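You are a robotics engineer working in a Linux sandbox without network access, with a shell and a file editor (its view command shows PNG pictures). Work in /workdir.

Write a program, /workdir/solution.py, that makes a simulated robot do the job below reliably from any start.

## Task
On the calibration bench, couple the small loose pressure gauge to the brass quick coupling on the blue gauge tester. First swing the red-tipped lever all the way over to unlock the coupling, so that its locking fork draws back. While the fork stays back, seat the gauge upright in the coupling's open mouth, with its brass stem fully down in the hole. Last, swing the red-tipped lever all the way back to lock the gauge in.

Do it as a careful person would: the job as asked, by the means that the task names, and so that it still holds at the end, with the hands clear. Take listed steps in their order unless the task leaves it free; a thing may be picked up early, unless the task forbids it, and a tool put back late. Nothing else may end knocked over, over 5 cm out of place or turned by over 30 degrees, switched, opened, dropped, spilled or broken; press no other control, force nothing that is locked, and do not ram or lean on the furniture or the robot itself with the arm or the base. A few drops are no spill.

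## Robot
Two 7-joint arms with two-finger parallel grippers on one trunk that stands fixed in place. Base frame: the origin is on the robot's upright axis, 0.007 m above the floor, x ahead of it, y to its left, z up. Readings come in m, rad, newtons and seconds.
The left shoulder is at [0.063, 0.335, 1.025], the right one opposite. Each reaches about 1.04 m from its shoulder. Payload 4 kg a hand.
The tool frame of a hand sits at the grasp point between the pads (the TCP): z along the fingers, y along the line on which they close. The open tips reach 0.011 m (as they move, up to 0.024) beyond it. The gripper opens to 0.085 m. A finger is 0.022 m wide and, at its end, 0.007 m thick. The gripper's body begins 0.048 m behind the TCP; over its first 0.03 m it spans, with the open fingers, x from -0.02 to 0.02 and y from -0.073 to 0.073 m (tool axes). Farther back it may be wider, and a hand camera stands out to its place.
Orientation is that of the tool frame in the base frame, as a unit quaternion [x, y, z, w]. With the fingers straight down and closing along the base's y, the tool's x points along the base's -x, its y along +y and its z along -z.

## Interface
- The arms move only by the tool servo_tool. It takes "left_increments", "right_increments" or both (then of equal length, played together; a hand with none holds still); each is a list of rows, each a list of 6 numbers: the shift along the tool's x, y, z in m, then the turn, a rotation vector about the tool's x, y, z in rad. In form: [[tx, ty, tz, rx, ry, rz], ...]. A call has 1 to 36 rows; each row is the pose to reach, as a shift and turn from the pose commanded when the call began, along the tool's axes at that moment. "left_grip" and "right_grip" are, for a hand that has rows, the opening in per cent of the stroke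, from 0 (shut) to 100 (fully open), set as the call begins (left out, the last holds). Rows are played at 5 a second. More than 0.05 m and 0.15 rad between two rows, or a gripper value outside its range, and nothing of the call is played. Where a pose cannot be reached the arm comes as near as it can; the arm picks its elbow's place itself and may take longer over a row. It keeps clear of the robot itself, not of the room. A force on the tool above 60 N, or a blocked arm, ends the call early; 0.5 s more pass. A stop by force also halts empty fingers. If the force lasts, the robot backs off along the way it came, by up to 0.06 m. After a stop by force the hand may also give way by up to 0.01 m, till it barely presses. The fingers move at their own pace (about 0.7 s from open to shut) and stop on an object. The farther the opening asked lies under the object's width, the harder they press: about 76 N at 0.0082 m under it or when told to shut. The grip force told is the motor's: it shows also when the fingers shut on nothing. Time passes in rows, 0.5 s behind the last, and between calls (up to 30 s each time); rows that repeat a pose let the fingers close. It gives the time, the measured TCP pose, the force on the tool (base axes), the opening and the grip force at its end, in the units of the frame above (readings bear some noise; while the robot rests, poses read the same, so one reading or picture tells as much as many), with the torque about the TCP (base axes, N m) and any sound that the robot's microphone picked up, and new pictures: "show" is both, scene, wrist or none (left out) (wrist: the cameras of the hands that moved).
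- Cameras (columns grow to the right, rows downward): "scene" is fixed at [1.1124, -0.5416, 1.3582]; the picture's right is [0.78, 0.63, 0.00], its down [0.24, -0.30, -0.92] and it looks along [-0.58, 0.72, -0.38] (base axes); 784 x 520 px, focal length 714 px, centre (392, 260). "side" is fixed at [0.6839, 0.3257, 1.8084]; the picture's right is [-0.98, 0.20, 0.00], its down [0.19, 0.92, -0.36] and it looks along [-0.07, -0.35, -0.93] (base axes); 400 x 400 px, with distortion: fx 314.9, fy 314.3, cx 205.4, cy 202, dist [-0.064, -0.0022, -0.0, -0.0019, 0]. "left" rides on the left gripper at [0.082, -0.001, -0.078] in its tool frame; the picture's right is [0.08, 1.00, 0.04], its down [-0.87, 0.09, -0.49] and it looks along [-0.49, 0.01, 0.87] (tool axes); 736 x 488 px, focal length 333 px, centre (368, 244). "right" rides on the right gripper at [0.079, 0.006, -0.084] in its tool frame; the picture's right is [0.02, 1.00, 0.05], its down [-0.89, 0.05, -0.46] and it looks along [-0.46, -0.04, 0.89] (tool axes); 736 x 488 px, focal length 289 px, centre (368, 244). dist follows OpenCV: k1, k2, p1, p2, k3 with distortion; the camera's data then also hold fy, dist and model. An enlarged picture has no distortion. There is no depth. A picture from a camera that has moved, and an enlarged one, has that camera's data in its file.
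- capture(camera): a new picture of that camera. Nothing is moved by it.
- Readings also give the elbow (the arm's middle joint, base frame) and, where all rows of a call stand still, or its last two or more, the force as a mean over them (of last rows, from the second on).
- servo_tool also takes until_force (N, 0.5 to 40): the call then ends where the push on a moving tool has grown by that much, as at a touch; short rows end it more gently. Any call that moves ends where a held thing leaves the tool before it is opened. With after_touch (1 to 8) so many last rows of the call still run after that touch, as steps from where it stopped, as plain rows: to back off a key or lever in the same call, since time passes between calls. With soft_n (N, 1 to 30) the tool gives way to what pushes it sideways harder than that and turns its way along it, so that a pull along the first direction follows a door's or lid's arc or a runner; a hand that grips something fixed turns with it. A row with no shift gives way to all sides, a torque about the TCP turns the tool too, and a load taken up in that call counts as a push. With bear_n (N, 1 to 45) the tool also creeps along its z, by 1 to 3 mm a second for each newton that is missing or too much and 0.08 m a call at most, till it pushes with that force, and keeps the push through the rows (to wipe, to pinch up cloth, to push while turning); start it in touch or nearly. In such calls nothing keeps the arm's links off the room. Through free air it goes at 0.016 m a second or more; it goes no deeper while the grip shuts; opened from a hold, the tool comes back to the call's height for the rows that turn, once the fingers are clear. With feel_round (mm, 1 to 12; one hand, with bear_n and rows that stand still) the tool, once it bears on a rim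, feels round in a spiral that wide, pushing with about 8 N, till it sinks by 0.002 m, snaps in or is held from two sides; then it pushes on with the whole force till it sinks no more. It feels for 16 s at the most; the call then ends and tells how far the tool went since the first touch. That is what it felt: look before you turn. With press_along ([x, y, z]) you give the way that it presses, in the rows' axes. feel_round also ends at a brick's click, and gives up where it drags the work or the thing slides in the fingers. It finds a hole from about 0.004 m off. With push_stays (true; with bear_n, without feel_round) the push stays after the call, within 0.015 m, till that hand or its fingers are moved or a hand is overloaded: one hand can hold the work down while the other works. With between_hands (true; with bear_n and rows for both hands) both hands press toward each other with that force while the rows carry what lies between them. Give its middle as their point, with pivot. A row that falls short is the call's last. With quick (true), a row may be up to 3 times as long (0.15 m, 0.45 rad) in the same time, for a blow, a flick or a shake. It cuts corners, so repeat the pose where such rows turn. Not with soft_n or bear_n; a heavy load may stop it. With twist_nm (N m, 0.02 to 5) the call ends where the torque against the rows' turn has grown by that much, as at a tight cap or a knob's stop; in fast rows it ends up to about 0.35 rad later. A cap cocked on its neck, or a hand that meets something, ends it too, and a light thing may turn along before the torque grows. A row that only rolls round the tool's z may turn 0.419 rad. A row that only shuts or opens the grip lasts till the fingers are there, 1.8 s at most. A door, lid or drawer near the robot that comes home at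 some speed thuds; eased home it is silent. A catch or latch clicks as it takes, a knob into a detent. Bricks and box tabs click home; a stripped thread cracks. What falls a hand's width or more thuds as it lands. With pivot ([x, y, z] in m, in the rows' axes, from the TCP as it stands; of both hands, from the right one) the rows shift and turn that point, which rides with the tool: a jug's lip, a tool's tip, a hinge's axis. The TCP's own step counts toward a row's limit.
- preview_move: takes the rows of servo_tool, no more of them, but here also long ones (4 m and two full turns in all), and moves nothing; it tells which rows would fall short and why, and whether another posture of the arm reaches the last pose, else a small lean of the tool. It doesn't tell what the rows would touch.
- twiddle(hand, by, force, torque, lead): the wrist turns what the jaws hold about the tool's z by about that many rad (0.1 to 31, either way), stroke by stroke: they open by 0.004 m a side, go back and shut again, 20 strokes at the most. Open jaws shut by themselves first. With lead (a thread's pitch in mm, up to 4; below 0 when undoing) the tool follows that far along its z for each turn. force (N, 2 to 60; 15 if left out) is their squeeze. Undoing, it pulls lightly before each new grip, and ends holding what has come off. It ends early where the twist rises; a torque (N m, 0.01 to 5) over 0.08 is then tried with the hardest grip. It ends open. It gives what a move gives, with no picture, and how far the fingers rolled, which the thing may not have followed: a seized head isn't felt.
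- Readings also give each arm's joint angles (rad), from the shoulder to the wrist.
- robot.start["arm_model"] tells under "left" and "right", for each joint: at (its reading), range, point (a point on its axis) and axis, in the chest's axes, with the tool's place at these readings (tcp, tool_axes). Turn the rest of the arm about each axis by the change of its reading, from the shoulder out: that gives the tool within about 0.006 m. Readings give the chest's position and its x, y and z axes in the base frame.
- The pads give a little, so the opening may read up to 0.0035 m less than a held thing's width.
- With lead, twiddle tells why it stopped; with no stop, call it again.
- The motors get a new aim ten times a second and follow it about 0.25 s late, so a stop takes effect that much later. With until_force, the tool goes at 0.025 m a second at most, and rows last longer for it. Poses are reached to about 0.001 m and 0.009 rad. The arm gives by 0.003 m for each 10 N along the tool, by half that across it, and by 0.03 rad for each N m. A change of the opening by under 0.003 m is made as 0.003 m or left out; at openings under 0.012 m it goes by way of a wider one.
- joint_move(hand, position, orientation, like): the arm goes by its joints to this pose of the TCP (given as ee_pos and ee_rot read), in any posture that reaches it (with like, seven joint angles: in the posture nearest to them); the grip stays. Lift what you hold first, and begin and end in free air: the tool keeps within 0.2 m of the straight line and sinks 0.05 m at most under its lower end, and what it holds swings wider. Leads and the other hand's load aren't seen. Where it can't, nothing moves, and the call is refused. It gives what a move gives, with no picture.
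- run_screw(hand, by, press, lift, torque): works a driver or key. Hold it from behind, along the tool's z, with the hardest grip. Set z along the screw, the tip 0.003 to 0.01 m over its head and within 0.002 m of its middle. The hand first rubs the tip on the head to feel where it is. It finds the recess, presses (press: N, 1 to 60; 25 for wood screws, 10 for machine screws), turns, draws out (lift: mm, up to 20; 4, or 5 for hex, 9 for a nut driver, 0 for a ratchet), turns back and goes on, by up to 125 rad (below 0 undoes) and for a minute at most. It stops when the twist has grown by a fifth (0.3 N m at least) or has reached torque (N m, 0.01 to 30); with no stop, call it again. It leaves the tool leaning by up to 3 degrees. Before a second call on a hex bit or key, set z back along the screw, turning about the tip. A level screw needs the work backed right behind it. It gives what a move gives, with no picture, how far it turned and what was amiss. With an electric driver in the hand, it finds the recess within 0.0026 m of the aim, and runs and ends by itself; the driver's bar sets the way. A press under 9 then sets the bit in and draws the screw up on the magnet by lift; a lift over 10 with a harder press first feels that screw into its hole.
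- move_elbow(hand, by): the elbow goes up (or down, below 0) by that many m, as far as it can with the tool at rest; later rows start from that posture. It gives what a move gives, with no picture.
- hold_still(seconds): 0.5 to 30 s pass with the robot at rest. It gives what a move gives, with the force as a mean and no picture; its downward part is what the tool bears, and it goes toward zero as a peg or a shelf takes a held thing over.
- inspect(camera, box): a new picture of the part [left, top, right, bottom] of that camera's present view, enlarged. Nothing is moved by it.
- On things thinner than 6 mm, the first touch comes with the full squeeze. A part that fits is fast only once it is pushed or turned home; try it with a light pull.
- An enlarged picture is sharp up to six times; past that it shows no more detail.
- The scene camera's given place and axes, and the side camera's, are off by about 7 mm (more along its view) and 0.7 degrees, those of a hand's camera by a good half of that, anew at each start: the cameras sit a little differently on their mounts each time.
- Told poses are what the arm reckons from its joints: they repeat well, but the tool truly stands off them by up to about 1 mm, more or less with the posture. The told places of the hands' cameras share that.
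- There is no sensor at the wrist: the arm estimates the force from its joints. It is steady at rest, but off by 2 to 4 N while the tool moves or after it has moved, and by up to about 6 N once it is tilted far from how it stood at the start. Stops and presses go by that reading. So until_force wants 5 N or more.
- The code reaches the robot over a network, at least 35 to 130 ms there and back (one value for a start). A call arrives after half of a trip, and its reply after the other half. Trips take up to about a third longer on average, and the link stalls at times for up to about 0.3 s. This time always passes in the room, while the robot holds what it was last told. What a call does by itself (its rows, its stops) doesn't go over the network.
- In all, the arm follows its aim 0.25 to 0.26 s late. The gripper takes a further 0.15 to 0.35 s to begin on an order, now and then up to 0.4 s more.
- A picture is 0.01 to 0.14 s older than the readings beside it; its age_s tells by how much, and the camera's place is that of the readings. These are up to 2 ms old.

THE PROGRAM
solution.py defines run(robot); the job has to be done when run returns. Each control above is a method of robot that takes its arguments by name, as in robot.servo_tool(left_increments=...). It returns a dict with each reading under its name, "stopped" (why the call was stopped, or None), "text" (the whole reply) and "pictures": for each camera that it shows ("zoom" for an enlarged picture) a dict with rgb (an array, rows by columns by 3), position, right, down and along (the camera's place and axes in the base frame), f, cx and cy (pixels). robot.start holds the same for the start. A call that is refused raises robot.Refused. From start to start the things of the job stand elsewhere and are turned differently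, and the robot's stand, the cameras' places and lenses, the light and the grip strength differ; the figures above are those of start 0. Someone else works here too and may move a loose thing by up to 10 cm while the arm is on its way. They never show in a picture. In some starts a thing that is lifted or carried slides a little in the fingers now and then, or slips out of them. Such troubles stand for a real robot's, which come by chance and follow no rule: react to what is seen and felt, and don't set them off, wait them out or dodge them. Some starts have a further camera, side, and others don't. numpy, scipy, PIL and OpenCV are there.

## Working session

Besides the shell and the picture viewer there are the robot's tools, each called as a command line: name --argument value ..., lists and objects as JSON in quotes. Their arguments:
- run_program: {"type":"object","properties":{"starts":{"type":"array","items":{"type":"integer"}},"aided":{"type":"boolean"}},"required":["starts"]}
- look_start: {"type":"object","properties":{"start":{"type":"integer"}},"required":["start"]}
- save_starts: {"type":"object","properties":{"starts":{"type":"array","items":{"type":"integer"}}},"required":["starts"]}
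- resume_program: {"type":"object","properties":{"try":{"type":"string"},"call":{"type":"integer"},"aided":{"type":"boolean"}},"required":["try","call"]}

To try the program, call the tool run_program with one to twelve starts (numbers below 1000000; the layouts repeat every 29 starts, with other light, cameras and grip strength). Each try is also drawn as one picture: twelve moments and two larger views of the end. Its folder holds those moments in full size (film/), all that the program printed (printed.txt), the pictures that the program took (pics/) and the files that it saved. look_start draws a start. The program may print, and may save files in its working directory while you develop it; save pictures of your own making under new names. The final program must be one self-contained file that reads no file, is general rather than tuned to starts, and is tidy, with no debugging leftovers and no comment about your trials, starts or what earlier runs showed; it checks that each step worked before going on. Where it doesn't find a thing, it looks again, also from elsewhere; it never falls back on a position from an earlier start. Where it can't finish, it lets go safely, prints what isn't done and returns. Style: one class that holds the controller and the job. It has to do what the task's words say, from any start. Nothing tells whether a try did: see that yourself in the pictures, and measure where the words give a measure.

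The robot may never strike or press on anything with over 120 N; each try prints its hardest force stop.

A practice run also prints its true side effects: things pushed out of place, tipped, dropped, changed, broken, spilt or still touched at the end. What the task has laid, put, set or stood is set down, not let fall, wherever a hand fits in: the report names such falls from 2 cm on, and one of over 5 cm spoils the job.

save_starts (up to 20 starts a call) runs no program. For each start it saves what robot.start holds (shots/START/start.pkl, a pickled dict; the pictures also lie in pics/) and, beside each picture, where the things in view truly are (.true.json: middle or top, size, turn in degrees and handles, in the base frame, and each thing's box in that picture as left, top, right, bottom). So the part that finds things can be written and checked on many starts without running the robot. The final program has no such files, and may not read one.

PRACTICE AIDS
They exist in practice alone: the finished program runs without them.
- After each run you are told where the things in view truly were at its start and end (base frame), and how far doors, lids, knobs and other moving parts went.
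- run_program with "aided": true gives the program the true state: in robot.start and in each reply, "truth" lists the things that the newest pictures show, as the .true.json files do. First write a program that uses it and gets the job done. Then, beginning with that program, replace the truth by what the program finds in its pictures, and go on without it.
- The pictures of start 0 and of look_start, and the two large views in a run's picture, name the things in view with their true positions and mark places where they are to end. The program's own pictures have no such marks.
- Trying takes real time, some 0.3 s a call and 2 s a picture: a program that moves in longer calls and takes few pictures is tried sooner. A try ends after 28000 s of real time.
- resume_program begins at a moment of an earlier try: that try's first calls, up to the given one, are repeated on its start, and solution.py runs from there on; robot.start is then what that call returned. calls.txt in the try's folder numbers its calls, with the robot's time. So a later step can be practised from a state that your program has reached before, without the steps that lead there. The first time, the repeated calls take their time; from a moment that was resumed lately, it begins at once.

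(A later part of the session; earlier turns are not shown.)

```bash
cd /workdir && sed -n 1,420p solution.py
```

```text
from contextlib import suppress
from functools import cache
from types import SimpleNamespace

import cv2
import numpy as np
from scipy.spatial import cKDTree
from scipy.spatial.transform import Rotation

DEG = np.pi / 180
X, Y, Z = np.eye(3)


# ---------------------------------------------------------------- poses (4 x 4 matrices)

def unit(v):
    return v / np.maximum(np.linalg.norm(v, axis=-1, keepdims=True), 1e-12)


def pose(place=(0, 0, 0), axes=np.eye(3)):
    matrix = np.eye(4)
    matrix[:3, :3], matrix[:3, 3] = axes, place
    return matrix


def turn(rotvec):
    return Rotation.from_rotvec(rotvec).as_matrix()


def rotvec_of(axes):
    return Rotation.from_matrix(axes[:3, :3]).as_rotvec()


def inverse(frame):
    return pose(-frame[:3, :3].T @ frame[:3, 3], frame[:3, :3].T)


def apply(frame, points):
    return np.asarray(points) @ frame[:3, :3].T + frame[:3, 3]


def shifted(frame, by):
    return pose(frame[:3, 3] + by, frame[:3, :3])


def gap_between(a, b):
    """The distance and the angle between two poses."""
    return np.linalg.norm(a[:3, 3] - b[:3, 3]), np.linalg.norm(rotvec_of(inverse(a) @ b))


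def heading(v):
    return np.arctan2(v[1], v[0])


def level(azimuth):
    return np.array([np.cos(azimuth), np.sin(azimuth), 0.0])


def tool_axes(azimuth, tilt):
    """Tool axes with the camera on top and the fingers `tilt` up from straight down."""
    x = level(azimuth) * np.cos(tilt) + Z * np.sin(tilt)
    z = level(azimuth) * np.sin(tilt) - Z * np.cos(tilt)
    return np.column_stack([x, np.cross(z, x), z])


def steps_along(start, goals, step, angle):
    """Poses at most `step` and `angle` apart, on straight lines through the goals."""
    poses = []
    for goal in goals:
        far, wide = gap_between(start, goal)
        count = int(max(far / step, wide / angle)) + 1
        shift, spin = goal[:3, 3] - start[:3, 3], rotvec_of(inverse(start) @ goal)
        poses += [pose(start[:3, 3] + shift * part, start[:3, :3] @ turn(spin * part))
                  for part in np.arange(1, count + 1) / count]
        start = goal
    return poses


# ---------------------------------------------------------------- solids (sizes given in mm)

def box(x, y, z):
    low, high = np.array([sorted(x), sorted(y), sorted(z)]).T / 1000
    return SimpleNamespace(round=False, frame=pose((low + high) / 2), half=(high - low) / 2)


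def rod(a, b, radius):
    a, b = np.array(a) / 1000, np.array(b) / 1000
    z = unit(b - a)
    x = unit(np.cross(Y if abs(z[1]) < 0.9 else Z, z))
    frame = pose((a + b) / 2, np.column_stack([x, np.cross(z, x), z]))
    return SimpleNamespace(round=True, frame=frame,
                           half=np.array([radius / 1000, np.linalg.norm(b - a) / 2]))


def placed(frame, solids):
    return [SimpleNamespace(round=s.round, frame=frame @ s.frame, half=s.half) for s in solids]


def distance_to(solids, points):
    """Signed distance of each point from the nearest of the solids."""
    flat = np.reshape(points, (-1, 3)).T
    nearest = np.full(flat.shape[1], np.inf)
    for solid in solids:
        local = np.abs(solid.frame[:3, :3].T @ (flat - solid.frame[:3, 3:]))
        if solid.round:
            local = np.array([np.sqrt(local[0] ** 2 + local[1] ** 2), local[2]])
        local -= solid.half[:, None]
        outside = np.sqrt((np.maximum(local, 0) ** 2).sum(0))
        nearest = np.minimum(nearest, outside + np.minimum(local.max(0), 0))
    return nearest.reshape(np.shape(points)[:-1])


def along_line(a, b, spacing):
    """Points on a line and their tangents, one row of six each."""
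    count = int(np.linalg.norm(b - a) / spacing + 0.5)
    points = a + np.outer((np.arange(count) + 0.5) / max(count, 1), b - a)
    return np.hstack([points, np.tile(unit(b - a), (count, 1))])


def outline(solids, eye, spacing):
    """Points and tangents on the edges and contours that solids have when seen from `eye`."""
    found = []
    for solid in solids:
        parts = []
        if solid.round:
            radius, half = solid.half
            angle = np.linspace(0, 2 * np.pi, int(2 * np.pi * radius / spacing) + 4, endpoint=False)
            ring = np.column_stack([np.cos(angle), np.sin(angle), 0 * angle])
            parts += [np.hstack([ring * radius + Z * end, np.cross(Z, ring)]) for end in {half, -half}]
            local = apply(inverse(solid.frame), eye)
            spread = np.arccos(min(1.0, radius / max(np.hypot(*local[:2]), 1e-9)))
            for side in (-spread, spread):
                middle = level(heading(local) + side) * radius
                parts.append(along_line(middle - Z * half, middle + Z * half, spacing))
        else:
            for axis in range(3):
                for signs in ((0, 1, 1), (0, 1, -1), (0, -1, 1), (0, -1, -1)):
                    middle, reach = np.roll(signs, axis) * solid.half, np.eye(3)[axis] * solid.half
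                    parts.append(along_line(middle - reach, middle + reach, spacing))
        found.append(move_edges(solid.frame, np.vstack(parts)))
    return np.vstack(found)


def move_edges(frame, edges):
    return np.hstack([apply(frame, edges[:, :3]), edges[:, 3:] @ frame[:3, :3].T])


def in_sight(points, eye, solids):
    """Which of the points no solid hides from `eye`."""
    rays = eye - points
    lengths = np.linalg.norm(rays, axis=1, keepdims=True)
    travel = np.minimum(np.geomspace(0.0008, 0.45, 30), lengths - 0.05)
    probes = points[:, None] + travel[..., None] * (rays / lengths)[:, None]
    return distance_to(solids, probes).min(1) > -0.0002


# ---------------------------------------------------------------- the shapes of the things

# Tester frame: origin on the bench under the coupling, x toward its back, y toward the pump.
FIXED_PARTS = [
    box((-160.5, 101), (-81, 281), (0, 5)),  # base plate
    box((-118, 72), (-43.5, 246.5), (10.5, 51.5)),  # body with its chamfers
    box((-112.5, 66.5), (-49, 252), (10.5, 51.5)),
    box((-112.5, 66.5), (-43.5, 246.5), (5, 57)),
    box((-106, 24), (67.4, 132.6), (57, 94)),  # screw pump
    rod((-229, 100, 110), (29, 100, 110), 26),
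    box((-236, -228), (90, 110), (80, 185)),
    rod((-304, 100, 175), (-240, 100, 175), 10.5),
    rod((11, 200, 57), (11, 200, 175), 8),  # reference gauge
    rod((-7, 200, 233), (25, 200, 233), 62),
]
SLEEVE = [
    rod((0, 0, 101), (0, 0, 118.75), 16.4),
    rod((0, 0, 110), (0, 0, 120), 15.4),
    rod((0, 0, 110), (0, 0, 120), 9.1),  # rim of the mouth
]
HOLE = [rod((0, 0, 118.9), (0, 0, 119), 8.05)]
COUPLING = SLEEVE + [
    rod((0, 0, 57), (0, 0, 100), 15),
    box((-12.7, 12.7), (16, 47.6), (57, 103)),  # the fork's guide
    rod((0, -46, 85), (0, -15, 85), 4.2),  # the lever's shaft
]
VENT_VALVE = [box((-160, -65), (190, 230), (57, 85))]
UNSEEN_CLUTTER = [box((-290, 400), (-1200, 400), (0, 220))]
BODY_TOP, SEAT, MOUTH = 0.057, 0.100, 0.120

# Lever frame: origin on the pivot, y along the shaft, z along the arm.
LEVER = [
    rod((0, -5.5, 0), (0, 5.5, 0), 10.8),
    rod((0, 0, 0), (0, 0, 50), 5),
    rod((0, 0, 40.6), (0, 0, 69), 8.8),  # red tip
]
PIVOT, TIP_RADIUS, TIP_WIDTH = np.array([0, -0.056, 0.085]), 0.056, 0.018
UNLOCKED, LOCKED = 0.0, 80 * DEG

# Gauge frame: origin in the middle of the case, y out of the dial, z away from the stem.
CASE = [
    rod((0, -12, 0), (0, 0, 0), 32.4),
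    rod((0, -10.4, 0), (0, 10.7, 0), 34),
    rod((0, 12.7, 0), (0, 15.3, 0), 33.8),  # bezel
    rod((0, 0, 0), (0, 15.4, 0), 30.6),
]
STEM = [
    rod((0, 0, -46.4), (0, 0, -30), 9.5),
    rod((0, 0, -54), (0, 0, -40), 6.5),
    rod((0, 0, -66), (0, 0, -50), 2.8),
    rod((0, 0, -67.2), (0, 0, -63.8), 6.8),
]
CASE_RADIUS, CASE_DEPTH, STEM_END = 0.034, 0.024, 0.068
# The ways in which the gauge rests without rolling: on its stem, on its back, on its dial.
RESTS = np.array([pose(Z * STEM_END), *(pose(Z * CASE_DEPTH / 2, turn(X * side * np.pi / 2)) for side in (1, -1))])

# Probe frame: origin on the bench, under the pale blue head of a standing temperature probe.
PROBE_HEAD = [rod((0, 0, 115), (0, 0, 143), 18), rod((0, 0, 143), (0, 0, 148), 18.5)]
PROBE_WITH_MARGIN = [rod((0, 0, 0), (0, 0, 152), 15), rod((0, 0, 100), (0, 0, 152), 21)]

# Tool frame.
HAND_WITH_MARGIN = [
    rod((0, 0, -380), (0, 0, -50), 80),
    box((-45, 45), (-85, 85), (-100, 45)),
    box((0, 125), (-70, 70), (-190, -60)),
]
WRIST, UPPER_ARM, FOREARM, FOREARM_RADIUS, WIDE_OPEN = 0.3095, 0.4208, 0.3143, 0.055, 0.0853


def lever_frame(tester, angle):
    return tester @ pose(PIVOT, turn(-Y * angle))


def balls_along(*capsules):
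    """Rows (x, y, z, radius) of balls that fill capsules (end, end, radius) given in mm."""
    rows = []
    for a, b, radius in capsules:
        count = int(np.ceil(np.linalg.norm(np.subtract(b, a)) / (0.6 * radius + 3))) + 1
        rows += [[*centre, radius] for centre in np.linspace(a, b, count)]
    return np.array(rows) / 1000


def move_balls(frame, balls):
    return np.hstack([apply(frame, balls[:, :3]), balls[:, 3:]])


@cache
def hand_balls(opening):
    """The gripper, its camera and the wrist as balls in the tool frame."""
    half = opening * 500
    tip = np.sqrt(57 ** 2 - (half - 6) ** 2) - 33
    parts = [((0, 0, -68), (0, 0, -80), 23), ((0, -20, -85), (0, 20, -85), 25),
             ((0, 0, -105), (0, 0, -230), 42), ((0, 0, -230), (0, 0, -330), 56),
             ((-42, -7, -96), (-42, 7, -96), 17), ((-42, -7, -112), (-42, 7, -112), 18),
             ((82, 0, -100), (55, 0, -120), 27), ((57, -28, -153), (57, 28, -153), 29)]
    for side in (1, -1):
        for x in (-1, 0, 1):
            parts += [((7.5 * x, side * (half + 3.5), tip - 3.5), (7.5 * x, side * (half + 3.5), tip - 36), 4),
                      ((7 * x, side * (half + 6.5), tip - 11), (7 * x, side * (half + 6.5), tip - 36), 4)]
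        for x in (-9, 9):
            knuckle = (x, side * (half + 24), tip - 50)
            parts += [((x, side * (half + 7), tip - 43), knuckle, 8),
                      (knuckle, (x, side * (55 + 0.28 * half), -62 - 0.65 * half), 9),
                      ((1.3 * x, side * (half + 7), tip - 45), (1.3 * x, side * 13, -80), 8)]
    return balls_along(*parts)


CASE_BALLS = np.array([(*turn(Y * angle) @ X * 0.023, 0.012) for angle in np.arange(0, 360, 30) * DEG])
GAUGE_BALLS = np.vstack([CASE_BALLS, balls_along(((0, 0, -38), (0, 0, -40), 9.5), ((0, 0, -46), (0, 0, -61), 7))])


def pad_edges():
    """The edges of the open finger pads that the hand's camera sees, in the tool frame."""
    lines = []
    for side in (1, -1):
        face, rubber, back = side * (WIDE_OPEN * 500 + np.array([0, 1.57, 6.66]))
        lines += [((x, y, -25.4), (x, y, 7))
                  for x, y in ((10.95, face), (10.95, rubber), (10.95, back), (-10.95, face))]
        lines += [((-10, y, -26.4), (10, y, -26.4)) for y in (face, rubber)]
        lines += [((10.95, face, -26.4), (10.95, back - side / 2, -26.4)), ((-8, face, 11), (8, face, 11))]
    return np.vstack([along_line(*np.array(line) / 1000, 0.0008) for line in lines])


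# ---------------------------------------------------------------- pictures

# Ways in which a fit may move a model: rows of a shift and a turn, in base axes.
ANY_WAY = np.eye(6)
FIXED, SHIFT, UPRIGHT = ANY_WAY[:0], ANY_WAY[:3], ANY_WAY[[0, 1, 2, 5]]


def balanced(rgb):
    """The picture without its colour cast."""
    pixels = rgb[::4, ::4].reshape(-1, 3) + 1.0
    gain = np.ones(3)
    for limit in (0.4, 0.2):
        even = pixels * gain
        grey = pixels[(even.min(1) > (1 - limit) * even.max(1)) & (pixels.max(1) < 245)]
        if len(grey) > 200:
            gain = 1 / np.median(grey / grey.mean(1, keepdims=True), axis=0)
    return np.minimum(rgb * gain, 255 * gain.min()).astype(np.float32)


def make_view(picture, correction, robot_balls=()):
    """A picture with its camera's corrected pose, its gradients, colours and what the robot hides."""
    rgb = balanced(picture["rgb"])
    smooth = cv2.GaussianBlur(rgb, (0, 0), 0.8)
    hue, saturation, value = cv2.split(cv2.cvtColor(smooth / 255, cv2.COLOR_RGB2HSV))
    saturation[value < 0.15] = 0
    frame = camera_pose(picture) @ correction
    view = SimpleNamespace(
        rgb=rgb, smooth=smooth, slopes=[cv2.Sobel(smooth, cv2.CV_32F, dx, 1 - dx) / 8 for dx in (1, 0)],
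        brass=(hue > 27) & (hue < 62) & (saturation > 0.32),
        blue=(hue > 195) & (hue < 240) & (saturation > 0.22),
        pale=(hue > 190) & (hue < 240) & (saturation > 0.09),
        red=((hue > 340) | (hue < 14)) & (saturation > 0.32),
        frame=frame, eye=frame[:3, 3], f=picture["f"], size=np.array(rgb.shape[1::-1]),
        centre=np.array([picture["cx"], picture["cy"]]) - 0.5,
        free_depth=np.full(rgb.shape[:2], 9, np.float32))
    for ball in sorted(robot_balls, key=lambda ball: -depth_in(view, ball[:3])):
        depth = depth_in(view, ball[:3])
        if depth > 1.5 * ball[3]:
            cv2.circle(view.free_depth, np.rint(project(view, ball[:3])).astype(int),
                       round(view.f * ball[3] / depth), float(depth), -1)
    return view


def camera_pose(picture):
    axes = np.column_stack([picture["right"], picture["down"], picture["along"]])
    return pose(picture["position"], Rotation.from_matrix(axes).as_matrix())


def project(view, points):
    local = (points - view.eye) @ view.frame[:3, :3]
    return view.centre + view.f * local[..., :2] / np.maximum(local[..., 2:], 1e-3)


def depth_in(view, points):
    return (points - view.eye) @ view.frame[:3, 2]


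def ray_through(view, pixels):
    flat = (np.asarray(pixels) - view.centre) / view.f
    return unit(np.concatenate([flat, np.ones_like(flat[..., :1])], -1) @ view.frame[:3, :3].T)


def in_frame(view, pixels, border=2):
    return ((pixels >= border) & (pixels <= view.size - 1 - border)).all(-1)


def sight_of(view, points):
    """Where points lie in a view, as an index into its arrays, and which of them it shows."""
    pixels = project(view, points)
    column, row = np.moveaxis(np.clip(pixels + 0.5, 0, view.size - 1).astype(int), -1, 0)
    return (row, column), in_frame(view, pixels) & (depth_in(view, points) < view.free_depth[row, column])


def colour_share(views, colour, points):
    """For each group of points (the last axis but one), the share that is seen in this colour."""
    hits, count = 0, 1
    for view in views:
        where, shown = sight_of(view, points)
        hits, count = hits + (getattr(view, colour)[where] & shown).sum(-1), count + shown.sum(-1)
    return hits / count


def brass_rays(view, height, least, most):
    """Rays through the brass spots that would be `least` to `most` m wide at this height."""
    mask = cv2.morphologyEx(view.brass.astype(np.uint8), cv2.MORPH_CLOSE, np.ones((3, 3)))
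    _, _, stats, centres = cv2.connectedComponentsWithStats(mask)
    rays = ray_through(view, centres[1:])
    width = np.sqrt(stats[1:, 4]) * depth_in(view, at_height(view, rays, height)) / view.f
    return rays[(width > least) & (width < most)]


def at_height(view, rays, height):
    return view.eye + rays * (height - view.eye[2]) / np.minimum(rays[..., 2:], -1e-3)


def edges_near(view, edges, reach):
    """For each model edge point, the picture's edges that run the same way within `reach` m."""
    pixels = project(view, edges[:, :3])
    along = project(view, edges[:, :3] + edges[:, 3:] * 1e-4) - pixels
    scale = view.f / np.maximum(depth_in(view, edges[:, :3]), 1e-3)
    keep = sight_of(view, edges[:, :3])[1] & (np.linalg.norm(along, axis=1) > 0.25e-4 * scale)
    if not keep.any():
        return None
    points, pixels, along, scale = edges[keep, :3], pixels[keep], unit(along[keep]), scale[keep]
    across = along[:, ::-1] * [1, -1]
    half = int(np.clip(reach * np.median(scale), 4, 90))
    where = (pixels[:, None] + np.arange(-half, half + 1)[:, None] * across[:, None]).astype(np.float32)
    du, dv = (cv2.remap(slope, where, None, cv2.INTER_LINEAR) for slope in view.slopes)
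    step = np.linalg.norm(du * across[:, :1, None] + dv * across[:, 1:, None], axis=2)
    aligned = step ** 2 / ((du ** 2 + dv ** 2).sum(2) + 1e-6)
    before, at, after = step[:, :-2], step[:, 1:-1], step[:, 2:]
    strength = (at >= before) * (at > after) * at ** 2 / (at ** 2 + 60) * aligned[:, 1:-1] ** 6
    offset = np.arange(1 - half, half) + (before - after) / np.minimum(2 * (before + after - 2 * at), -1e-6)
    best = np.argsort(-strength, axis=1)[:, :7]
    return SimpleNamespace(view=view, points=points, pixels=pixels, across=across, scale=scale,
                           offset=np.take_along_axis(offset, best, 1),
                           strength=np.take_along_axis(strength, best, 1))


def fit_pose(views, edges_of, frame, free, blurs):
    """Pull a model's edges onto the edges in the pictures, from a wide blur down to a fine one.

    Returns the pose, moved only in the `free` ways, and the share of the model's edges that the pictures bear out.
    """
    share = 0.0
    for blur in blurs:
        matches = [edges_near(view, edges_of(frame, view), 3 * blur) for view in views]
        matches = [match for match in matches if match]
        if not matches:
            return frame, 0.0
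        first = inverse(frame)
        for _ in range(8 if len(free) else 1):
            normal, pull, support = np.eye(len(free)) * 2 / blur ** 2, np.zeros(len(free)), []
            for m in matches:
                points = apply(frame @ first, m.points)
                pixels = project(m.view, points)
                slope = np.column_stack([((project(m.view, points + axis * 1e-5) - pixels)
                                          * m.across).sum(1) * 1e5 for axis in (X, Y, Z)])
                slope = np.hstack([slope, np.cross(points - frame[:3, 3], slope) * 20]) @ free.T
                miss = m.offset - ((pixels - m.pixels) * m.across).sum(1, keepdims=True)
                width = np.maximum(blur * m.scale, 0.7)
```

```bash
cd /workdir && sed -n 420,800p solution.py
```

```text
                width = np.maximum(blur * m.scale, 0.7)
                vote = m.strength * np.exp(-0.5 * (miss / width[:, None]) ** 2)
                weight = vote / (vote.sum(1, keepdims=True) + 0.3) / width[:, None] ** 2
                normal += slope.T @ (slope * weight.sum(1, keepdims=True))
                pull += slope.T @ (weight * miss).sum(1)
                support.append(vote.max(1))
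            change = 1.5 * np.linalg.solve(normal, pull) @ free
            frame = pose(frame[:3, 3] + change[:3], turn(change[3:] * 20) @ frame[:3, :3])
        share = np.concatenate([*support, np.zeros(10)]).mean()
    return frame, share


def best_of(fits):
    return max(fits, key=lambda fit: fit[1], default=(None, 0.0))


def aligned(views, edges_of, frame):
    """The views, each shifted so that it shows the model exactly where `frame` says."""
    shifted_views = []
    for view in views:
        nudges = grid_of((-0.0012, 0, 0.0012), (-0.0012, 0, 0.0012), 0) @ view.frame[:3, :3].T
        seen, _ = best_of([fit_pose([view], edges_of, shifted(frame, nudge), SHIFT, (0.001, 0.0005, 0.0003))
                           for nudge in nudges])
        points = edges_of(frame, view)[:, :3]
        miss = project(view, apply(seen @ inverse(frame), points)) - project(view, points)
        centre = view.centre + miss.sum(0) / max(len(miss), 1)
        shifted_views.append(SimpleNamespace(**{**vars(view), "centre": centre}))
    return shifted_views


def visible_edges(solids, spacing, screens=()):
    """The edges of a model for fit_pose, without those that it hides itself or that `screens` hide."""
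    def edges_of(frame, view):
        there = placed(frame, solids)
        edges = outline(there, view.eye, spacing)
        edges = edges[sight_of(view, edges[:, :3])[1]]
        return edges[in_sight(edges[:, :3], view.eye, [*there, *screens])]
    return edges_of


# ---------------------------------------------------------------- finding the things

def grid_of(*ranges):
    return np.stack(np.meshgrid(*ranges), -1).reshape(-1, len(ranges))


def camera_correction(views, tool):
    """How a hand's camera truly sits, from its views of the open fingers, and how well they fit."""
    pads = pad_edges()

    def edges_of(frame, _):
        return move_edges(frame, pads)

    fits = [fit_pose(views, edges_of, tool @ pose(0.004 * way), SHIFT, (0.003, 0.0015, 0.0008, 0.0004))
            for way in (0 * X, X, -X, Y, -Y, Z, -Z)]
    seen, share = fit_pose(views, edges_of, best_of(fits)[0], ANY_WAY, (0.0004, 0.0002, 0.0001))
    camera = views[0].frame
    return inverse(camera) @ tool @ inverse(seen) @ camera, share


def search_tester(views):
    """The tester's frame and how well it fits: a brass coupling at its place on a blue body."""
    blue = grid_of(np.linspace(-105, 60, 6), (-38, -10, 20, 50, 160, 190, 240), 57) / 1000
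    other = np.vstack([grid_of(np.linspace(-150, 120, 6), (-95, 300), 5), grid_of((-150, 150), (0, 200), 5),
                       grid_of(np.linspace(-200, 10, 8), 100, 120)]) / 1000
    brass = np.array([(0, 0, 80), (0, 0, 100), (0, 30, 80), (0, 30, 95), (11, 200, 90), (11, 200, 130)]) / 1000
    red = np.array([apply(lever_frame(np.eye(4), angle * DEG), np.outer((0.048, 0.055, 0.062), Z))
                    for angle in range(0, 81, 10)])
    origins = [at_height(view, ray, bench + 0.09) - Z * 0.09 + shift
               for view in views for bench in np.arange(0.72, 0.99, 0.02)
               for ray in brass_rays(view, bench + 0.09, 0.012, 0.09)
               for shift in grid_of((-0.015, 0, 0.015), (-0.025, -0.01, 0.005), 0)]
    origins = np.reshape(origins, (-1, 3))
    around = grid_of((-0.05, 0, 0.05), (-0.05, 0, 0.05), 0.057)
    origins = origins[colour_share(views, "blue", origins[:, None] + around) > 0.2]
    guesses = []
    for yaw in np.arange(-90, 91, 5) * DEG if len(origins) else ():
        def share(colour, points):
            return colour_share(views, colour, origins[:, None] + points @ turn(-Z * yaw))

        score = (share("blue", blue) - share("blue", other) + share("brass", brass)
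                 + 0.5 * np.max([share("red", tip) for tip in red], axis=0))
        guesses.append((pose(origins[score.argmax()], turn(Z * yaw)), score.max()))
    edges_of = visible_edges(FIXED_PARTS + COUPLING, 0.012)
    return best_of([fit_pose(views, edges_of, guess, UPRIGHT, (0.012, 0.008, 0.005, 0.003, 0.002, 0.0015))
                    for guess, score in sorted(guesses, key=lambda guess: -guess[1])[:3] if score > 0.9])


def mouth_edges(tester, view):
    """The edges round the coupling's mouth, for fit_pose."""
    return np.vstack([visible_edges(SLEEVE, 0.001)(tester, view), outline(placed(tester, HOLE), view.eye, 0.001)])


def search_lever(views, tester):
    """The lever's angle and the share of its tip that is seen red there."""
    angles = np.arange(-10, 91) * DEG
    tip = grid_of((-0.005, 0, 0.005), 0, np.linspace(0.043, 0.067, 7))
    redness = colour_share(views, "red", np.array([apply(lever_frame(tester, a), tip) for a in angles]))
    edges_of = visible_edges(LEVER, 0.002)
    near = angles[redness >= 0.8 * redness.max()]
    support = [edge_support(views, edges_of, lever_frame(tester, angle), 0.0007) for angle in near]
    return near[np.argmax(support)], redness.max()


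def edge_support(views, edges_of, frame, blur):
    return fit_pose(views, edges_of, frame, FIXED, [blur])[1]


def edge_pixels(view):
    return cv2.Canny(view.smooth.astype(np.uint8), 25, 50, L2gradient=True) > 0


def clutter_points(views, bench):
    """Points on the edges of what stands on the bench, from the height at which the views agree."""
    heights = bench + np.arange(-0.06, 0.32, 0.004)
    patch = grid_of((-2, 0, 2), (-2, 0, 2))
    clouds = []
    for view in views:
        pixels = np.argwhere(edge_pixels(view) & (view.free_depth > 1))[::2, ::-1]
        pixels = (pixels[in_frame(view, pixels, 3), None] + patch).astype(np.float32)[:30000]
        own, rays = cv2.remap(view.smooth, pixels, None, cv2.INTER_LINEAR), ray_through(view, pixels)
        costs = []
        for height in heights:
            points, misses = at_height(view, rays, height), []
            for other in views:
                if other is not view:
                    miss = own - cv2.remap(other.smooth, project(other, points).astype(np.float32), None,
                                           cv2.INTER_LINEAR, borderValue=(999, 999, 999))
                    misses.append(np.abs(miss).reshape(len(miss), -1).mean(1))
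            costs.append(np.sort(misses, axis=0)[:3].mean(0))
        best, costs = np.argmin(costs, axis=0), np.array(costs)
        rival = np.where(np.abs(np.arange(len(heights))[:, None] - best) > 4, costs, np.inf).min(0)
        sure = (costs.min(0) < 0.7 * rival) & (costs.min(0) < 4 + 0.4 * own.std(1).mean(1))
        clouds.append(at_height(view, rays[:, 4], heights[best, None])[sure & (heights[best] > bench + 0.008)])
    points = np.vstack(clouds)
    witnesses = sum(cKDTree(cloud).query(points)[0] < 0.005 for cloud in clouds)
    return points[witnesses >= 3]


def search_probes(views, places):
    """The frames of the probes that stand at any of these places."""
    hits, count = 0, 2
    for view in views:
        fronts = places + 0.018 * unit((view.eye - places) * (1, 1, 0))
        where, shown = sight_of(view, fronts[:, None] + grid_of(0, (-0.008, 0.008), (0.12, 0.127, 0.134)))
        hits, count = hits + (view.pale[where] & shown).sum(1), count + shown.sum(1)
    places = places[np.argsort(-hits / count)[:np.count_nonzero(hits > 0.4 * count)]]
    probes = []
    while len(places):
        probe, share = fit_pose(views, visible_edges(PROBE_HEAD, 0.005), pose(places[0]), SHIFT[:2],
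                                (0.005, 0.003, 0.0015))
        if share > 0.27:
            probes.append(probe)
        places = places[np.linalg.norm(places - places[0], axis=1) > 0.035]
    return probes


def edge_nearness(view, width):
    """For eight directions, how much nearer than its neighbours each pixel is to an edge of it."""
    du, dv = view.slopes
    across = np.arctan2(2 * (du * dv).sum(2), (du ** 2 - dv ** 2).sum(2)) / 2
    edges, maps = edge_pixels(view), []
    for way in np.arange(8) * np.pi / 8:
        others = ~(edges & (np.abs(np.cos(across - way)) < 0.34))
        near = np.exp(-0.5 * (np.minimum(cv2.distanceTransform(others.astype(np.uint8), cv2.DIST_L2, 3), 999)
                              / width) ** 2)
        maps.append(near - 0.7 * cv2.blur(near, (int(16 * width),) * 2))
    return np.dstack(maps)


def likeliest_cases(views, centres, normals):
    """Of many places and directions for the gauge's case, a few whose rims lie best on edges."""
    score = np.zeros(len(centres))
    angle = np.arange(24) * 150 * DEG + np.arange(24) // 12 * 15 * DEG
    side = np.repeat([1.0, -1.0], 12)
    for view in views if len(centres) else ():
        nearness = edge_nearness(view, max(1.0, 0.003 * view.f / max(np.median(depth_in(view, centres)), 0.15)))
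        for part in np.array_split(np.arange(len(centres)), len(centres) // 4000 + 1):
            normal = normals[part, None]
            across = unit(np.cross(normal, (0.3, 0.5, 0.81)))
            out = across * np.cos(angle)[:, None] + np.cross(normal, across) * np.sin(angle)[:, None]
            face = normal * side[:, None]
            rim = centres[part, None] + out * CASE_RADIUS + face * CASE_DEPTH / 2
            way = project(view, rim + np.cross(normal, out) * 1e-3) - project(view, rim)
            way = np.rint(np.arctan2(way[..., 1], way[..., 0]) * 8 / np.pi).astype(int) % 8
            where, shown = sight_of(view, rim)
            shown &= np.maximum(*(np.einsum("...i,...i", v, view.eye - rim) for v in (out, face))) > 0
            score[part] += (nearness[(*where, way)] * shown).sum(1) / np.maximum(shown.sum(1), 14)
        keep = np.argsort(-score)[:max(len(score) // 4, 20000)]
        centres, normals, score = centres[keep], normals[keep], score[keep]
    cases = []
    while len(centres) and len(cases) < 6:
        across = unit(np.cross(normals[0], (0.01, 0.02, 1)))
        cases.append(pose(centres[0], np.column_stack([across, normals[0], np.cross(across, normals[0])])))
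        apart = (np.linalg.norm(centres - centres[0], axis=1) > 0.02) | (np.abs(normals @ normals[0]) < 0.8)
        centres, normals = centres[apart], normals[apart]
    return cases


def resting_cases(places):
    """Middles and normals of the case where the gauge stands, leans or lies at these places."""
    sideways = [level(yaw) for yaw in np.arange(12) * 15 * DEG]
    rests = [(height, normal) for height in (STEM_END, CASE_RADIUS) for normal in sideways]
    rests.append((CASE_DEPTH / 2, Z))
    return (np.vstack([places + Z * height for height, _ in rests]),
            np.repeat([normal for _, normal in rests], len(places), axis=0))


def cases_by_brass(views, bench, on_tester):
    """Middles and normals of the case all round each small brass thing that three views agree on."""
    stems = np.vstack([at_height(view, brass_rays(view, bench, 0.003, 0.03), height)
                       for view in views for height in bench + np.arange(0, 0.15, 0.004)])
    stems = stems[distance_to(on_tester, stems) > 0.002]
    stems = stems[colour_share(views, "brass", stems[:, None]) >= 0.5]
    stems = stems[sum(sight_of(view, stems)[1] for view in views) >= 3]
    axes = Rotation.random(5000, random_state=0).as_matrix()
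    centres = []
    while len(stems) and len(centres) < 12:
        near = np.linalg.norm(stems - stems[0], axis=1) < 0.02
        centres.append(stems[near].mean(0) + axes[:, :, 2] * np.linspace(0.044, 0.064, len(axes))[:, None])
        stems = stems[~near]
    return np.reshape(centres, (-1, 3)), np.tile(axes[:, :, 1], (len(centres), 1))


def fit_case(views, rough, screens, blurs=(0.003, 0.002, 0.001, 0.0005)):
    """The frame of the gauge's case, whichever way its dial faces, and how well it fits."""
    edges_of = visible_edges(CASE, 0.003, screens)
    fits = [fit_pose(views, edges_of, rough @ pose(axes=turn(Z * flip)), ANY_WAY, blurs) for flip in (0, np.pi)]
    return max(fits, key=lambda fit: fit[1] + dial_evidence(views, fit[0]))


def dial_evidence(views, case):
    """Above zero if the views show marks on the dial's side of this case and none on its back."""
    face = np.array([radius * turn(Y * angle) @ X
                     for radius, angle in grid_of(np.arange(0.008, 0.025, 0.002), np.arange(0, 360, 12) * DEG)])
    evidence = 0.0
    for view in views:
        facing = unit(apply(inverse(case), view.eye))[1]
        where, shown = sight_of(view, apply(case, face + Y * np.sign(facing) * CASE_DEPTH / 2))
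        marked = np.hypot(*(np.linalg.norm(slope[where], axis=1) for slope in view.slopes)) > 6
        if abs(facing) > 0.25 and shown.any():
            evidence += facing * (min(marked[shown].mean(), 0.3) - 0.15)
    return evidence / len(views)


def fit_stem(views, case, screens, free=ANY_WAY):
    """The gauge's frame, found by turning its case till the stem fits, and how well the stem fits."""
    frames = np.array([case @ pose(axes=turn(Y * spin)) for spin in np.arange(0, 360, 1.5) * DEG])
    stem = np.outer((-0.041, -0.046, -0.051, -0.064, -0.066), Z)
    brass = colour_share(views, "brass", np.array([apply(frame, stem) for frame in frames]))
    edges_of = visible_edges(STEM, 0.001, [*screens, *placed(case, CASE)])
    gauge, _ = best_of([(frame, edge_support(views, edges_of, frame, 0.0008) + 0.2 * share)
                        for frame, share in zip(frames, brass) if share > 0.3 * brass.max()])
    if gauge is None:
        return case, 0.0
    gauge, _ = fit_pose(views, visible_edges(CASE + STEM, 0.001, screens), gauge, free, (0.0008, 0.0005, 0.0003))
    return gauge, edge_support(views, edges_of, gauge, 0.0005)


def upright(frame):
    """The frame with its z axis up and its y axis as nearly kept as can be."""
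    return pose(frame[:3, 3], turn(Z * (heading(frame[:3, 1]) - np.pi / 2)))


# ---------------------------------------------------------------- choosing grips and postures

def grip_on(place, closing, pointing, short, width, cost, squeeze=0.005):
    """A way to hold a thing: the tool in the thing's frame, with the TCP `short` of `place`."""
    axes = np.column_stack([np.cross(closing, pointing), closing, pointing])
    return SimpleNamespace(tool=pose(place - pointing * short, axes), cost=cost, width=width,
                           opening=round(width + 0.016, 3), closed=width - squeeze)


def gauge_grips():
    """Grips on the case, by its two faces or across its rim, that leave the stem free."""
    grips = []
    for side, swing in grid_of((1, -1), np.arange(-180, 180, 10) * DEG):
        grips += [grip_on(0 * X, Y * side, turn(Y * swing) @ -Z, short, CASE_DEPTH, cost)
                  for short, cost in ((0.005, 0.0), (0.018, 1.2))]
        pointing = turn(X * swing) @ -Z
        near_edge = -Y * np.sign(pointing[1]) * 0.007
        depths = [(0 * X, 0.002, 1.1), (0 * X, 0.007 + 0.008 * pointing[1] ** 2, 1.5), (near_edge, 0.005, 3.0)]
        for slant in np.arange(-60, 61, 15) * DEG:
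            spin = turn(Y * slant)
            grips += [grip_on(place, spin @ X * side, spin @ pointing, short, 2 * CASE_RADIUS, cost + 2 * slant ** 2)
                      for place, short, cost in depths]
    return [grip for grip in grips
            if distance_to(STEM, apply(grip.tool, hand_balls(grip.opening)[:, :3])).min() > 0.01]


def bench_costs(grip):
    """For each way in which the gauge rests, the cost of how near this grip comes to the bench."""
    balls = move_balls(grip.tool, hand_balls(grip.opening))
    return tightness(np.array([(apply(rest, balls[:, :3])[:, 2] - balls[:, 3]).min() for rest in RESTS]))


def lever_grips():
    """Grips on the lever's red tip."""
    return [grip_on(Z * TIP_RADIUS, turn(Z * spin) @ -Y, turn(Z * spin) @ turn(Y * swing) @ -Z, short,
                    TIP_WIDTH, 0.5 * spin ** 2 + 60 * short, squeeze=TIP_WIDTH)
            for spin, swing, short in grid_of(np.arange(-90, 91, 15) * DEG, np.arange(-100, 101, 10) * DEG,
                                              (0.006, 0.013))]


def raised_elbow(wrist):
    """The elbow's highest place for a place of the wrist, both counted from the shoulder."""
    reach, out = np.linalg.norm(wrist, axis=-1, keepdims=True), unit(wrist)
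    part = (UPPER_ARM ** 2 - FOREARM ** 2 + reach ** 2) / (2 * reach)
    return out * part + unit(Z - out * out[..., 2:]) * np.sqrt(np.maximum(UPPER_ARM ** 2 - part ** 2, 0))


def arm_strain(shoulder, tools):
    """How awkward tool poses are for an arm with its elbow up; infinite where out of reach."""
    pointing = tools[..., :3, 2]
    wrist = tools[..., :3, 3] - pointing * WRIST - shoulder
    reach, forearm = np.linalg.norm(wrist, axis=-1), unit(wrist - raised_elbow(wrist))
    straight = (forearm * pointing).sum(-1, keepdims=True)
    top = np.cross(forearm, unit(np.cross(Z, wrist)))
    top = top - (forearm + pointing) * (top * pointing).sum(-1, keepdims=True) / np.maximum(1 + straight, 1e-6)
    bend = np.arccos(np.clip(straight[..., 0], -1, 1))
    roll = np.arccos(np.clip((top * tools[..., :3, 0]).sum(-1), -1, 1))
    spread = np.hypot(wrist[..., 0], wrist[..., 1])
    strain = ((np.maximum(np.abs(reach - 0.52) - 0.1, 0) / 0.06) ** 2 + (np.maximum(0.3 - spread, 0) / 0.1) ** 2
              + (bend / 1.3) ** 4 + (roll / 1.2) ** 2)
    possible = (reach > 0.32) & (reach < 0.71) & (spread > 0.17) & (wrist[..., 0] > 0.05) & (bend < 1.9) & (roll < 2.7)
    return np.where(possible, strain, np.inf)


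def within_reach(shoulder, tool):
    """The tool pose, shifted if its wrist would be too near to the shoulder or too far from it."""
    wrist = apply(tool, -Z * WRIST) - shoulder
    return shifted(tool, unit(wrist) * np.clip(np.linalg.norm(wrist), 0.32, 0.71) - wrist)


def tightness(clearance, ample=0.015):
    """The cost of passing something this closely."""
    return np.where(clearance > 0.0015, np.maximum(ample / np.maximum(clearance, 1e-4) - 1, 0), np.inf)


def cheapest(bounds, examine, slack=0.0):
    """The result and cost of the best option, to within `slack`.

    `bounds` are the costs known beforehand; examine(index) gives a result and a further cost.
    """
    best, least = None, np.inf
    for index in np.argsort(bounds):
        if bounds[index] + slack >= least:
            break
        result, extra = examine(index)
        if bounds[index] + extra < least:
            best, least = result, bounds[index] + extra
    return best, least


# ---------------------------------------------------------------- the controller and the job

HANDS = ("left", "right")
OTHER = {"left": "right", "right": "left"}
SIDE = {"left": 1, "right": -1}
STAND_OFF = 0.06  # how far from a grip the last, straight stretch begins
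HOVER = 0.014  # how far over the coupling's mouth the stem is lined up
LEVER_SLACK = 4.5 * DEG  # how far from a stop the lever may seem in a picture
REGRIP_COST = 8  # the cost of setting the gauge down on the way, to take it otherwise
SETBACKS, REPEATS = 12, 4  # the job is given up after so many setbacks, or so many of one kind


class GaugeJob:
    """Unlocks the tester's coupling, seats the loose gauge in it and locks it again."""

    def __init__(self, robot):
        self.robot = robot
        self.readings = dict(robot.start)
        chest = pose(robot.start["chest position"], np.transpose(robot.start["chest axes"]))
        self.shoulder = {hand: apply(chest, robot.start["arm_model"][hand]["point"][1]) for hand in HANDS}
        self.lens = {hand: robot.start["pictures"][hand] for hand in HANDS}
        self.mount = {hand: inverse(self.tool(hand)) @ camera_pose(self.lens[hand]) for hand in HANDS}
        self.correction = {hand: np.eye(4) for hand in HANDS}
        self.tester = None  # the tester's frame
        self.lever = LOCKED  # the lever's angle from upright
        self.gauge = None  # the gauge's frame while it rests at a known place
        self.last_seen = None  # where the gauge was last known to be
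```

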